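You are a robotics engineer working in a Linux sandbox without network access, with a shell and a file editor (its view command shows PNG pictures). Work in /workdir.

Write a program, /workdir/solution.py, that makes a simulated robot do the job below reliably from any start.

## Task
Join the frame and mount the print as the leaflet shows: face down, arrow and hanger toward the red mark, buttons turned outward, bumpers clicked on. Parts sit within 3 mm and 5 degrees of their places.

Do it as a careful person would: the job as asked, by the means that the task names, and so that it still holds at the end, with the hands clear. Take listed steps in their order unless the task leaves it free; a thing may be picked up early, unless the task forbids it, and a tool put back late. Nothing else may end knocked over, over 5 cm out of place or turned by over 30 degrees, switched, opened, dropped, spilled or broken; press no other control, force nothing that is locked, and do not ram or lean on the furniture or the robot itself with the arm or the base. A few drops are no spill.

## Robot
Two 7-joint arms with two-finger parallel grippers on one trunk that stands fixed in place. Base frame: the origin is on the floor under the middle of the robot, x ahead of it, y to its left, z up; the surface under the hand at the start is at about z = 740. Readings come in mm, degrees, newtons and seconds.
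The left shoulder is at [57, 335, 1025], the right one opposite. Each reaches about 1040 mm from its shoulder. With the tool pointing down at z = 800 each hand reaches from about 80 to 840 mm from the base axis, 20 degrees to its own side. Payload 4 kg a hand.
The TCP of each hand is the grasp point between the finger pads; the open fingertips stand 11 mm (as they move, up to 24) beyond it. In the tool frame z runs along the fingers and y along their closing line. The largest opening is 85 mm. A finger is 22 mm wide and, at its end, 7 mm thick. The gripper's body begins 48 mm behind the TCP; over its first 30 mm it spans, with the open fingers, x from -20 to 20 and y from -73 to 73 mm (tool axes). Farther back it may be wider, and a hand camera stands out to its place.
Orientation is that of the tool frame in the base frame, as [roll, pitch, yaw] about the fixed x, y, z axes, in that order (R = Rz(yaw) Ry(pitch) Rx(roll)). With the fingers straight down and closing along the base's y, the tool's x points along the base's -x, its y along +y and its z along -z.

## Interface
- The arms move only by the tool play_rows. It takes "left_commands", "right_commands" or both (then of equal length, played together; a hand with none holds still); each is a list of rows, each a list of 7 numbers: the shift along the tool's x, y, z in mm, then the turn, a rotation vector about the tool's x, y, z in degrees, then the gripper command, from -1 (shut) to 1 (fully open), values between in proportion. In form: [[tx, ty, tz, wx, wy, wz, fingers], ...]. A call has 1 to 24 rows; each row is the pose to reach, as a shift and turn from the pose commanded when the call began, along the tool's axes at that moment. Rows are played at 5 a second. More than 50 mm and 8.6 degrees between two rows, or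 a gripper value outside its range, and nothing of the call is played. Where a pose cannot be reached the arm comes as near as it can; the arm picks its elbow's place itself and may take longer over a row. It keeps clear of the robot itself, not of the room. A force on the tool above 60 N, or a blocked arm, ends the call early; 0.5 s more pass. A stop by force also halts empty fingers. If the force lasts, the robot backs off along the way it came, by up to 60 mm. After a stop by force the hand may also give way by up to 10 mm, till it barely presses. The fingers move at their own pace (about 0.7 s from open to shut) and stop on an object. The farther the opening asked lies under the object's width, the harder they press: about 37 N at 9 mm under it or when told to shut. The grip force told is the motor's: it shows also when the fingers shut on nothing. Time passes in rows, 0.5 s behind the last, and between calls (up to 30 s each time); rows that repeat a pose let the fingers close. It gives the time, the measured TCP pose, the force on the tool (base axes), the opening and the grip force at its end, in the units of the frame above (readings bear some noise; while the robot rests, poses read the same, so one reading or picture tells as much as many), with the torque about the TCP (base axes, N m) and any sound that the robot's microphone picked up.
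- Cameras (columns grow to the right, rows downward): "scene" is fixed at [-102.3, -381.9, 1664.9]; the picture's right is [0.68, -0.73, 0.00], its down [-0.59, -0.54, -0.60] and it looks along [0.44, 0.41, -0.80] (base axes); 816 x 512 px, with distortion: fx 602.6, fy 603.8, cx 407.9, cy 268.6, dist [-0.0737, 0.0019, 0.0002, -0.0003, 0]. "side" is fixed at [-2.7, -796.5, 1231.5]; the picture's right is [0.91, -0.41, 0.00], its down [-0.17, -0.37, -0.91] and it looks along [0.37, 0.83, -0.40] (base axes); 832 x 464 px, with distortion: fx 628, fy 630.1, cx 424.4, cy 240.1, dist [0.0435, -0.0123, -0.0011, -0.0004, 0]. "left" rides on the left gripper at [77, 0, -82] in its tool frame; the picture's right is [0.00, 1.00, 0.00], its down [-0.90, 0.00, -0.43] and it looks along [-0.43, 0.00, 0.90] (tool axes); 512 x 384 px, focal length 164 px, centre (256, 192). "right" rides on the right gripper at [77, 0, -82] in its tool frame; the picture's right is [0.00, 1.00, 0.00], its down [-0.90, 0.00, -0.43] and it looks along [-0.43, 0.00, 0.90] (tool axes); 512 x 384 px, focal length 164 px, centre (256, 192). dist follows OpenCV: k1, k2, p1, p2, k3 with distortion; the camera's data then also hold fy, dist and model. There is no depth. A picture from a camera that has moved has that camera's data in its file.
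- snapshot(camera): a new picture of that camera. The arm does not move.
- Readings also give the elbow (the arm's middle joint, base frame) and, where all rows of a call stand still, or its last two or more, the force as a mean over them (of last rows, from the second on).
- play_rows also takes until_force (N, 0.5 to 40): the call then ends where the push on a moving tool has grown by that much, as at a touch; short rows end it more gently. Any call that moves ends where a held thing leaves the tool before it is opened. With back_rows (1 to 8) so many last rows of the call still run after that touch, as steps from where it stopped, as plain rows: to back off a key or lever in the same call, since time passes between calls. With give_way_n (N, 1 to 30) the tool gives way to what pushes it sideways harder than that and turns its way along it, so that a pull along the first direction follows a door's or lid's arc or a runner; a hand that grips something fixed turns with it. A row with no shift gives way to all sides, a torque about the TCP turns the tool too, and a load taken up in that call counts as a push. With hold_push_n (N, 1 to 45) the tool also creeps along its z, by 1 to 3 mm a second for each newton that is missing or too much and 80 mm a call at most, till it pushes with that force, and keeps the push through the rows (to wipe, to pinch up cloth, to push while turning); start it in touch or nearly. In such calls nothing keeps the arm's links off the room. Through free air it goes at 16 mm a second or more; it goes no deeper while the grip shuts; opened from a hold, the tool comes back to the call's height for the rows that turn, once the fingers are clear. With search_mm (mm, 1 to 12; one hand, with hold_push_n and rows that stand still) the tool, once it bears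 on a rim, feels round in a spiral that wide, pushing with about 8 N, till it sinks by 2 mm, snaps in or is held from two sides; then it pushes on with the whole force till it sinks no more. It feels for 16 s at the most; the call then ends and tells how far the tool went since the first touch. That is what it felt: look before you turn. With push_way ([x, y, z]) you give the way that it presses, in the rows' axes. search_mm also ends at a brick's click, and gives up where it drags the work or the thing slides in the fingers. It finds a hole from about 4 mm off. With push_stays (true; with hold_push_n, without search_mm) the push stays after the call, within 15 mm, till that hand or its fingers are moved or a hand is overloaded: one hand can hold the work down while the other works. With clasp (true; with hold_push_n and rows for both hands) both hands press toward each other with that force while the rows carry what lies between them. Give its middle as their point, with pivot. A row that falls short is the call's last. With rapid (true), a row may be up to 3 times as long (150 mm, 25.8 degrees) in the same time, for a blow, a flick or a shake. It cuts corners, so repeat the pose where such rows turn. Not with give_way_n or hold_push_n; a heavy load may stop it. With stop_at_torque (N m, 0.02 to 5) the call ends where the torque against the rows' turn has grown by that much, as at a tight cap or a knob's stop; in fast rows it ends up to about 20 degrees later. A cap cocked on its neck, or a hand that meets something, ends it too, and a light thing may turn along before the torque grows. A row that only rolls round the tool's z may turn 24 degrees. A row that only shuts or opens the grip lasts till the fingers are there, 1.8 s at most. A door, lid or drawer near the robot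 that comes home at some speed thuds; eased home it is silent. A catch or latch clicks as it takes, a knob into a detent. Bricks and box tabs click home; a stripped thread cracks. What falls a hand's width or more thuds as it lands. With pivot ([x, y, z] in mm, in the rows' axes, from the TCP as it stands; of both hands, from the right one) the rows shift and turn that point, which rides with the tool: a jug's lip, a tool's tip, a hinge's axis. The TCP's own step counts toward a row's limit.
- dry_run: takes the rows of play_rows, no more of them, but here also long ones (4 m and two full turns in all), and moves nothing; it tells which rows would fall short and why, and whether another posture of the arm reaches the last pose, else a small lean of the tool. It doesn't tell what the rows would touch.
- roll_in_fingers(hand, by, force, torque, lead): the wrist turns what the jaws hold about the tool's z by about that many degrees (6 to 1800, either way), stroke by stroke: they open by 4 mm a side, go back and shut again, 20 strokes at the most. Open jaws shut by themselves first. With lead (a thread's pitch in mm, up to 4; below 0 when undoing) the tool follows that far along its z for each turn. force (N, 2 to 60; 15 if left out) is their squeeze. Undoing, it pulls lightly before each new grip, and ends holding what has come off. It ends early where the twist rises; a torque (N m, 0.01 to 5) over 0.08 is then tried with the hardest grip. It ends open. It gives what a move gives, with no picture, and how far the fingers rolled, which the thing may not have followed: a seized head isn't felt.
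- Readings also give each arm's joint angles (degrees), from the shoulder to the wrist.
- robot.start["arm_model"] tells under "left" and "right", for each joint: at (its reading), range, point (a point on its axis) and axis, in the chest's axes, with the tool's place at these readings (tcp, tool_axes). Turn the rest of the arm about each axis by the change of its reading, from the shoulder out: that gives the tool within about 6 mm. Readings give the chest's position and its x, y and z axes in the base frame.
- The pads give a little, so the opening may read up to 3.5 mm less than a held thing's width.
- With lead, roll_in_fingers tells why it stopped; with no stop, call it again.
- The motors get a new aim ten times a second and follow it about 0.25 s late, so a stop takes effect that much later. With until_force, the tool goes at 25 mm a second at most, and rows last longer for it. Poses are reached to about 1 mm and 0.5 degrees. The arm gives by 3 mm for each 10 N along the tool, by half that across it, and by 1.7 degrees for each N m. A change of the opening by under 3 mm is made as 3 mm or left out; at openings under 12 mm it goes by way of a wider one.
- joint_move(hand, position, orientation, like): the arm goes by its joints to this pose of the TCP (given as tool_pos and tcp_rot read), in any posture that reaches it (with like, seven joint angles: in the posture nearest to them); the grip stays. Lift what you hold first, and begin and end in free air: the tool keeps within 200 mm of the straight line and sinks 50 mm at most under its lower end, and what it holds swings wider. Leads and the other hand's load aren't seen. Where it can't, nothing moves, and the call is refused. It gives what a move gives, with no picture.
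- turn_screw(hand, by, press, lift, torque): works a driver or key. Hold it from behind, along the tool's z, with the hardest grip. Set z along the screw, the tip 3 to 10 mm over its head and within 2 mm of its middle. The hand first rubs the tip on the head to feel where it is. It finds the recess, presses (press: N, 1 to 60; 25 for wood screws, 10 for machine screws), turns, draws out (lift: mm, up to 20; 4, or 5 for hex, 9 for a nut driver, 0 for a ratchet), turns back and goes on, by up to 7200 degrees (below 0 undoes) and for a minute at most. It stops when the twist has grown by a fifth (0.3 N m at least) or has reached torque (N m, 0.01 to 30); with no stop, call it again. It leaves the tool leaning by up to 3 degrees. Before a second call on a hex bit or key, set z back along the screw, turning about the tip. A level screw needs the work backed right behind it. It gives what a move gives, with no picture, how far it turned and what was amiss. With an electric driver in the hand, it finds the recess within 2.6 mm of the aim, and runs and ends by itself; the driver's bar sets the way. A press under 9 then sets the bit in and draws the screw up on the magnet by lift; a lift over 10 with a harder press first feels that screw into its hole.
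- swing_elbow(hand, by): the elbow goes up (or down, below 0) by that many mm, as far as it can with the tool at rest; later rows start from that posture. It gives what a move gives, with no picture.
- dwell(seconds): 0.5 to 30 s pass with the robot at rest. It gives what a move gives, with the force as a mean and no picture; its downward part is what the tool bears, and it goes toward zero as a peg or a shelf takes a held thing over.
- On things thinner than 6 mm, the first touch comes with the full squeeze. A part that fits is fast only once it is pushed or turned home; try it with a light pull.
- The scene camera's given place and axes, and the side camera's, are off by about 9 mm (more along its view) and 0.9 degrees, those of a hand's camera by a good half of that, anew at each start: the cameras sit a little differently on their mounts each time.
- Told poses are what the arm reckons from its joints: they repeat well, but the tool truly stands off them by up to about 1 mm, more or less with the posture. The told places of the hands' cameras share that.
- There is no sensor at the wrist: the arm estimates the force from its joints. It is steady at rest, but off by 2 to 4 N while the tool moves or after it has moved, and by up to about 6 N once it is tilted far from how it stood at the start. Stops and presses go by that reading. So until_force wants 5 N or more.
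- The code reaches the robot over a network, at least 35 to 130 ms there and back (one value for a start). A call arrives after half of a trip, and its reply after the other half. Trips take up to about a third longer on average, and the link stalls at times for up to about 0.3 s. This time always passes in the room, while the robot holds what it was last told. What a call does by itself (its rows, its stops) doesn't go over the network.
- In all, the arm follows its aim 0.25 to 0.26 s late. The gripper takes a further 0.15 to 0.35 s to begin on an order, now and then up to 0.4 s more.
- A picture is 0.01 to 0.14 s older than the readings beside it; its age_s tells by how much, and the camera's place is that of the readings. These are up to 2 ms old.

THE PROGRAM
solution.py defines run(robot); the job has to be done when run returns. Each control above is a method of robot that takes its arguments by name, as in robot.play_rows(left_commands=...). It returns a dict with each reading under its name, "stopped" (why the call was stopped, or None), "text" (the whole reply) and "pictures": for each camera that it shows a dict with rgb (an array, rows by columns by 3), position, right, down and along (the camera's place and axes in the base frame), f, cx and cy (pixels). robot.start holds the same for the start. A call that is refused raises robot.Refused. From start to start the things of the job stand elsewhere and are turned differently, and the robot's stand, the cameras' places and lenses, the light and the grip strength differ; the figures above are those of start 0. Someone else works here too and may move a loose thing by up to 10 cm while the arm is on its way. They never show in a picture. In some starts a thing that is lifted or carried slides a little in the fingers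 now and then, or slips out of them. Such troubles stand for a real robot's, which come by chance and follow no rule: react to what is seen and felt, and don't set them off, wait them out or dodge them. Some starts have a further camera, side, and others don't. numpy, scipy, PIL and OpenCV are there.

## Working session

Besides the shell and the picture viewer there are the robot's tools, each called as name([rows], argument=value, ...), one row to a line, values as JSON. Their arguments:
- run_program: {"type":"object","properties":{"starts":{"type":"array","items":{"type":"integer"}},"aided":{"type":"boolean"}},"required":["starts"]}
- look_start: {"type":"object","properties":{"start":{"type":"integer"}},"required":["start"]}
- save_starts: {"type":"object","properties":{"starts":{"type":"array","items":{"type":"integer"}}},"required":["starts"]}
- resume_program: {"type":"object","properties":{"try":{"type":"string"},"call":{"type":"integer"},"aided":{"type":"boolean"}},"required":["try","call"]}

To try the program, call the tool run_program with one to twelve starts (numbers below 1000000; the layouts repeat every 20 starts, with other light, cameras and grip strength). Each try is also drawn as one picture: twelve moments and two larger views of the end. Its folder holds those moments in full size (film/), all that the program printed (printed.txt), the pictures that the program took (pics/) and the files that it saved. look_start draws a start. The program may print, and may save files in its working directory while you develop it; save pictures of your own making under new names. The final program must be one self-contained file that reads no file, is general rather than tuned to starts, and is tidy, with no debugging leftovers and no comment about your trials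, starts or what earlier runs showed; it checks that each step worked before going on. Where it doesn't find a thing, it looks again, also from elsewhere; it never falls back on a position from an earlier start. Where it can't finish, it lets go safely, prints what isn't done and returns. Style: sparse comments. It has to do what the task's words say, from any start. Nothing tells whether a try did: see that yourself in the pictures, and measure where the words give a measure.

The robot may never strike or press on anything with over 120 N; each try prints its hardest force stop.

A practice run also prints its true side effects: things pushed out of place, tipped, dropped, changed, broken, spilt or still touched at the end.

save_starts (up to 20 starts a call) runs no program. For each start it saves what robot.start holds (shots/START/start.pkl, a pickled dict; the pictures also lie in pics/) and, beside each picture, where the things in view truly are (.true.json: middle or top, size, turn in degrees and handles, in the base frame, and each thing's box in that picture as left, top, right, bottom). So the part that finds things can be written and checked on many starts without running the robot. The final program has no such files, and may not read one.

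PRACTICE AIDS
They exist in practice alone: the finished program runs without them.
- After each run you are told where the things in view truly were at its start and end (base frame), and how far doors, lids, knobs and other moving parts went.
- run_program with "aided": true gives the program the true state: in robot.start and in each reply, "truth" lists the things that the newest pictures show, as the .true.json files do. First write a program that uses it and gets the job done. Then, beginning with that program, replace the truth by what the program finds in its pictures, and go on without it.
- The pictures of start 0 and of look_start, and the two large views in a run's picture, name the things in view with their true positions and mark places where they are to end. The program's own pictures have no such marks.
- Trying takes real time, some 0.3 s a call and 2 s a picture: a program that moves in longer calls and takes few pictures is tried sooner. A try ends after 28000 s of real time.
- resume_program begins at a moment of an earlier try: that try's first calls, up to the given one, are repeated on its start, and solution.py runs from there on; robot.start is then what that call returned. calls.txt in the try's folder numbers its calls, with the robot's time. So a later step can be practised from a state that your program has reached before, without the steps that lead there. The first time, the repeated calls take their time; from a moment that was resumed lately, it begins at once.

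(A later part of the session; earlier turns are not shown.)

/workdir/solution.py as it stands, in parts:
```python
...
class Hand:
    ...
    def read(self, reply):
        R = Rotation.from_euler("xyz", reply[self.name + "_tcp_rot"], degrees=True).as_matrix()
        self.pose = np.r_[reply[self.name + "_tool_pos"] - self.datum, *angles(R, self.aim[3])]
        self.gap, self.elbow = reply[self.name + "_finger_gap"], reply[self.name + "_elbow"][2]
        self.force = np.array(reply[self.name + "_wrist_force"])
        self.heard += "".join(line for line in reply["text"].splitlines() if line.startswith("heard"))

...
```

View /workdir/view/ends2.png

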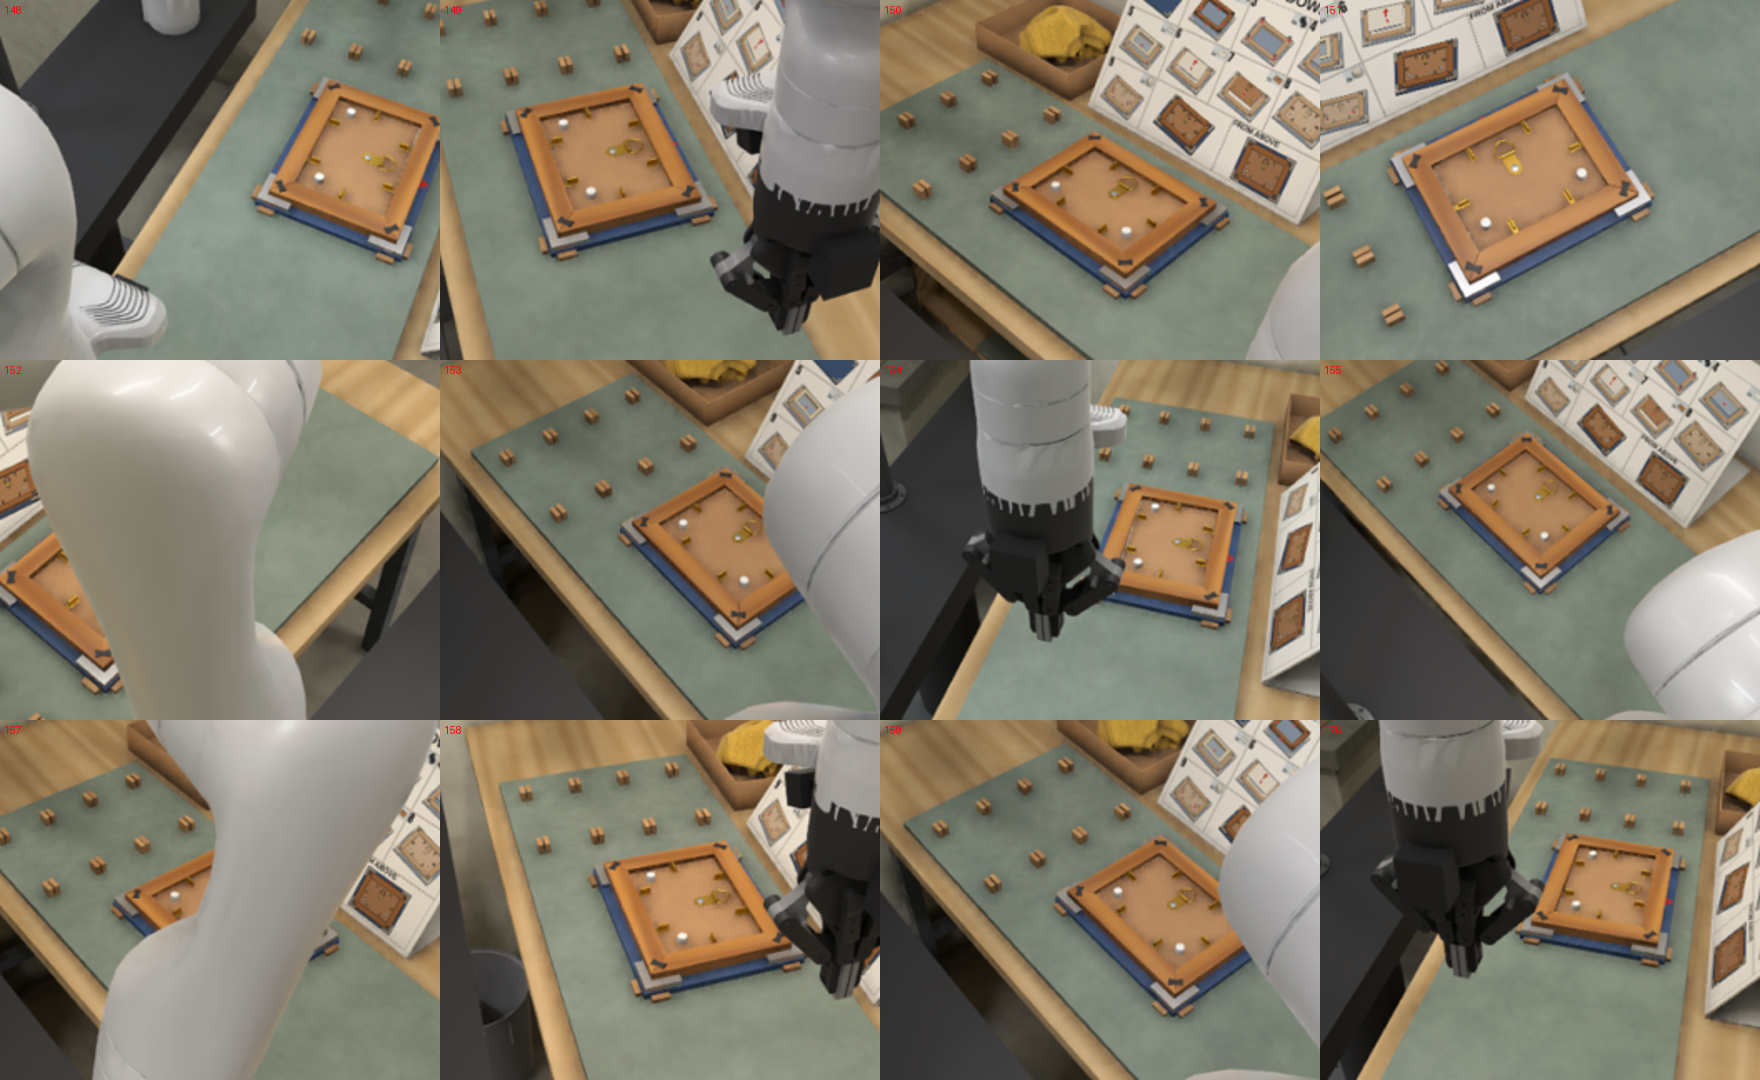

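View /workdir/view/p159.png

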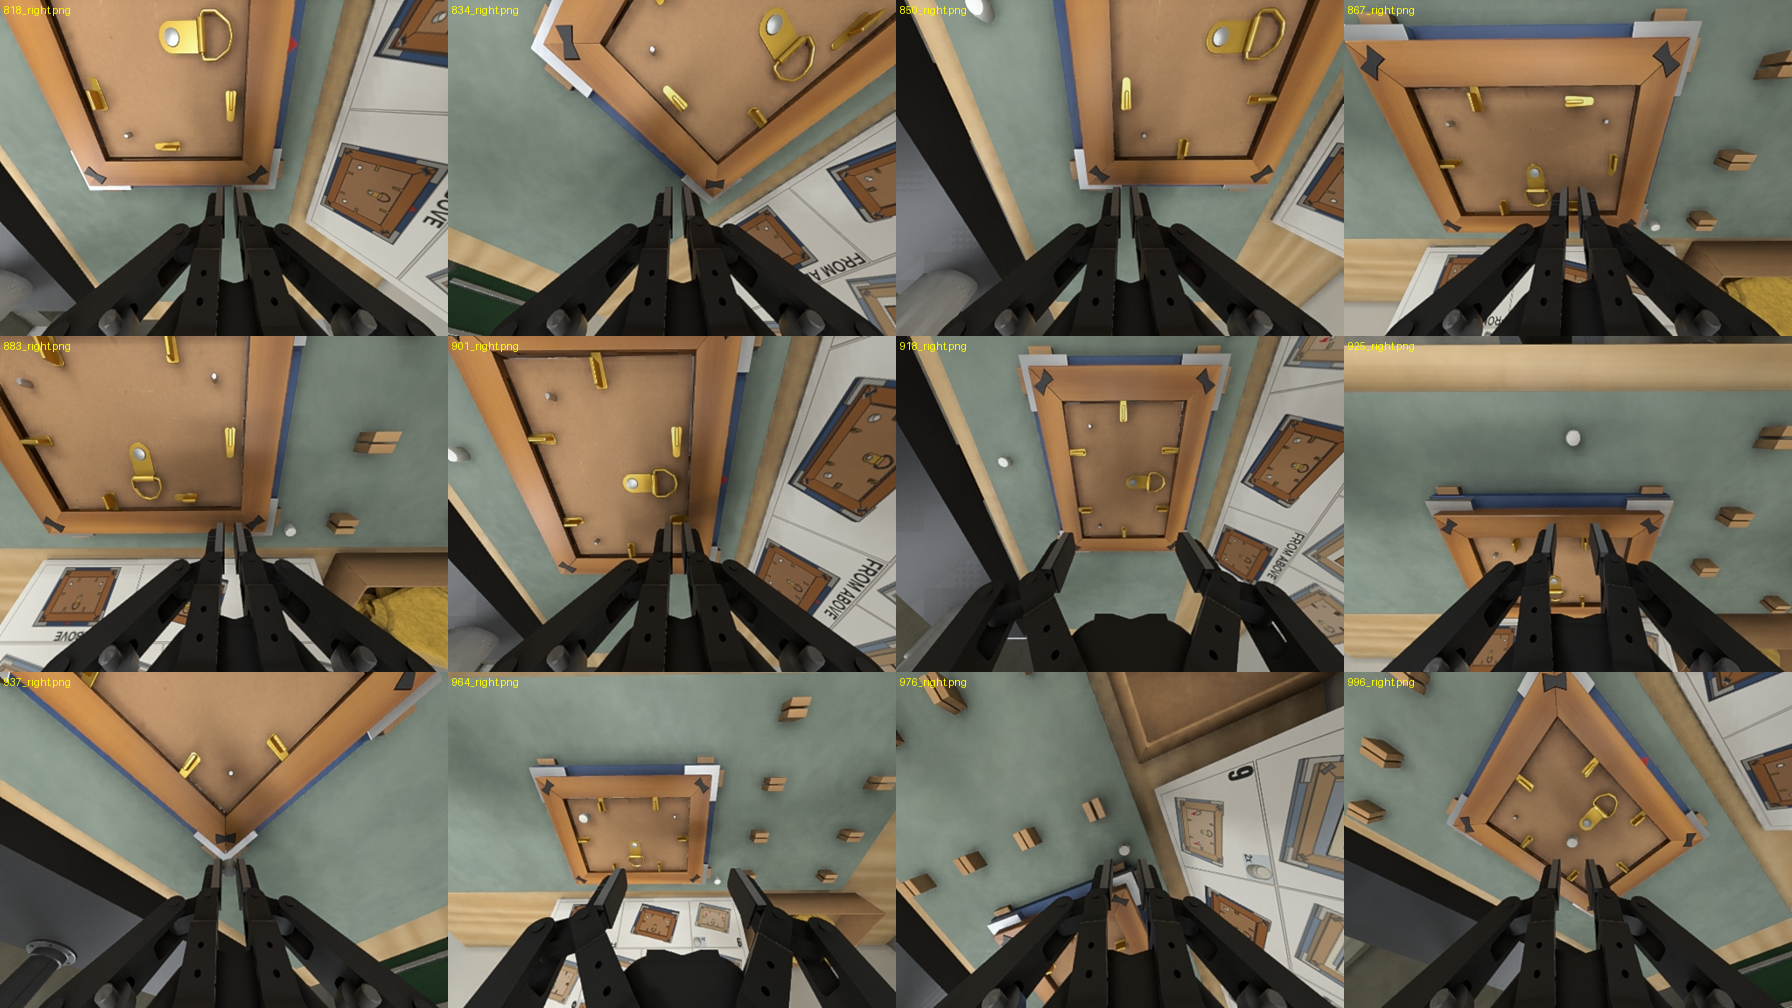

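```bash
cd /workdir && md5sum solution.py dev/final_v2.py && python3 -c "import ast;ast.parse(open('solution.py').read());print('parses')" && wc -l solution.py && echo '--- file access / truth:' && grep -nE "open\(|truth|pickle|np\.load|np\.save|imwrite|imread" solution.py; echo '--- imports:'; grep -nE "^\s*(import|from) " solution.py; echo '--- comments:'; grep -nE "#" solution.py | head -60; ls -d runs/077_*
```

```text
b6c327a0644fd8992d72b2266daa4c8d  solution.py
b6c327a0644fd8992d72b2266daa4c8d  dev/final_v2.py
parses
1677 solution.py
--- file access / truth:
--- imports:
2:from collections import namedtuple
3:from contextlib import suppress
4:from functools import cache, cached_property, partial
5:from itertools import product
7:import cv2
8:import numpy as np
9:from scipy import ndimage
10:from scipy.optimize import least_squares
11:from scipy.spatial.transform import Rotation
--- comments:
190:                if last or np.linalg.norm((self.pose - before)[:3]) < 2:  # the force reading is noisy: a touch has to repeat
729:# A way to lie: the outline from above and its height, the extent along x and y, the period in yaw, the fingertips' height.
1484:        hand.keep_elbow(880, 920)  # with a high elbow the wrist would flip over in the roll
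runs/077_start148
runs/077_start149
runs/077_start150
runs/077_start151
runs/077_start152
runs/077_start153
runs/077_start154
runs/077_start155
runs/077_start157
runs/077_start158
runs/077_start159
runs/077_start176
```

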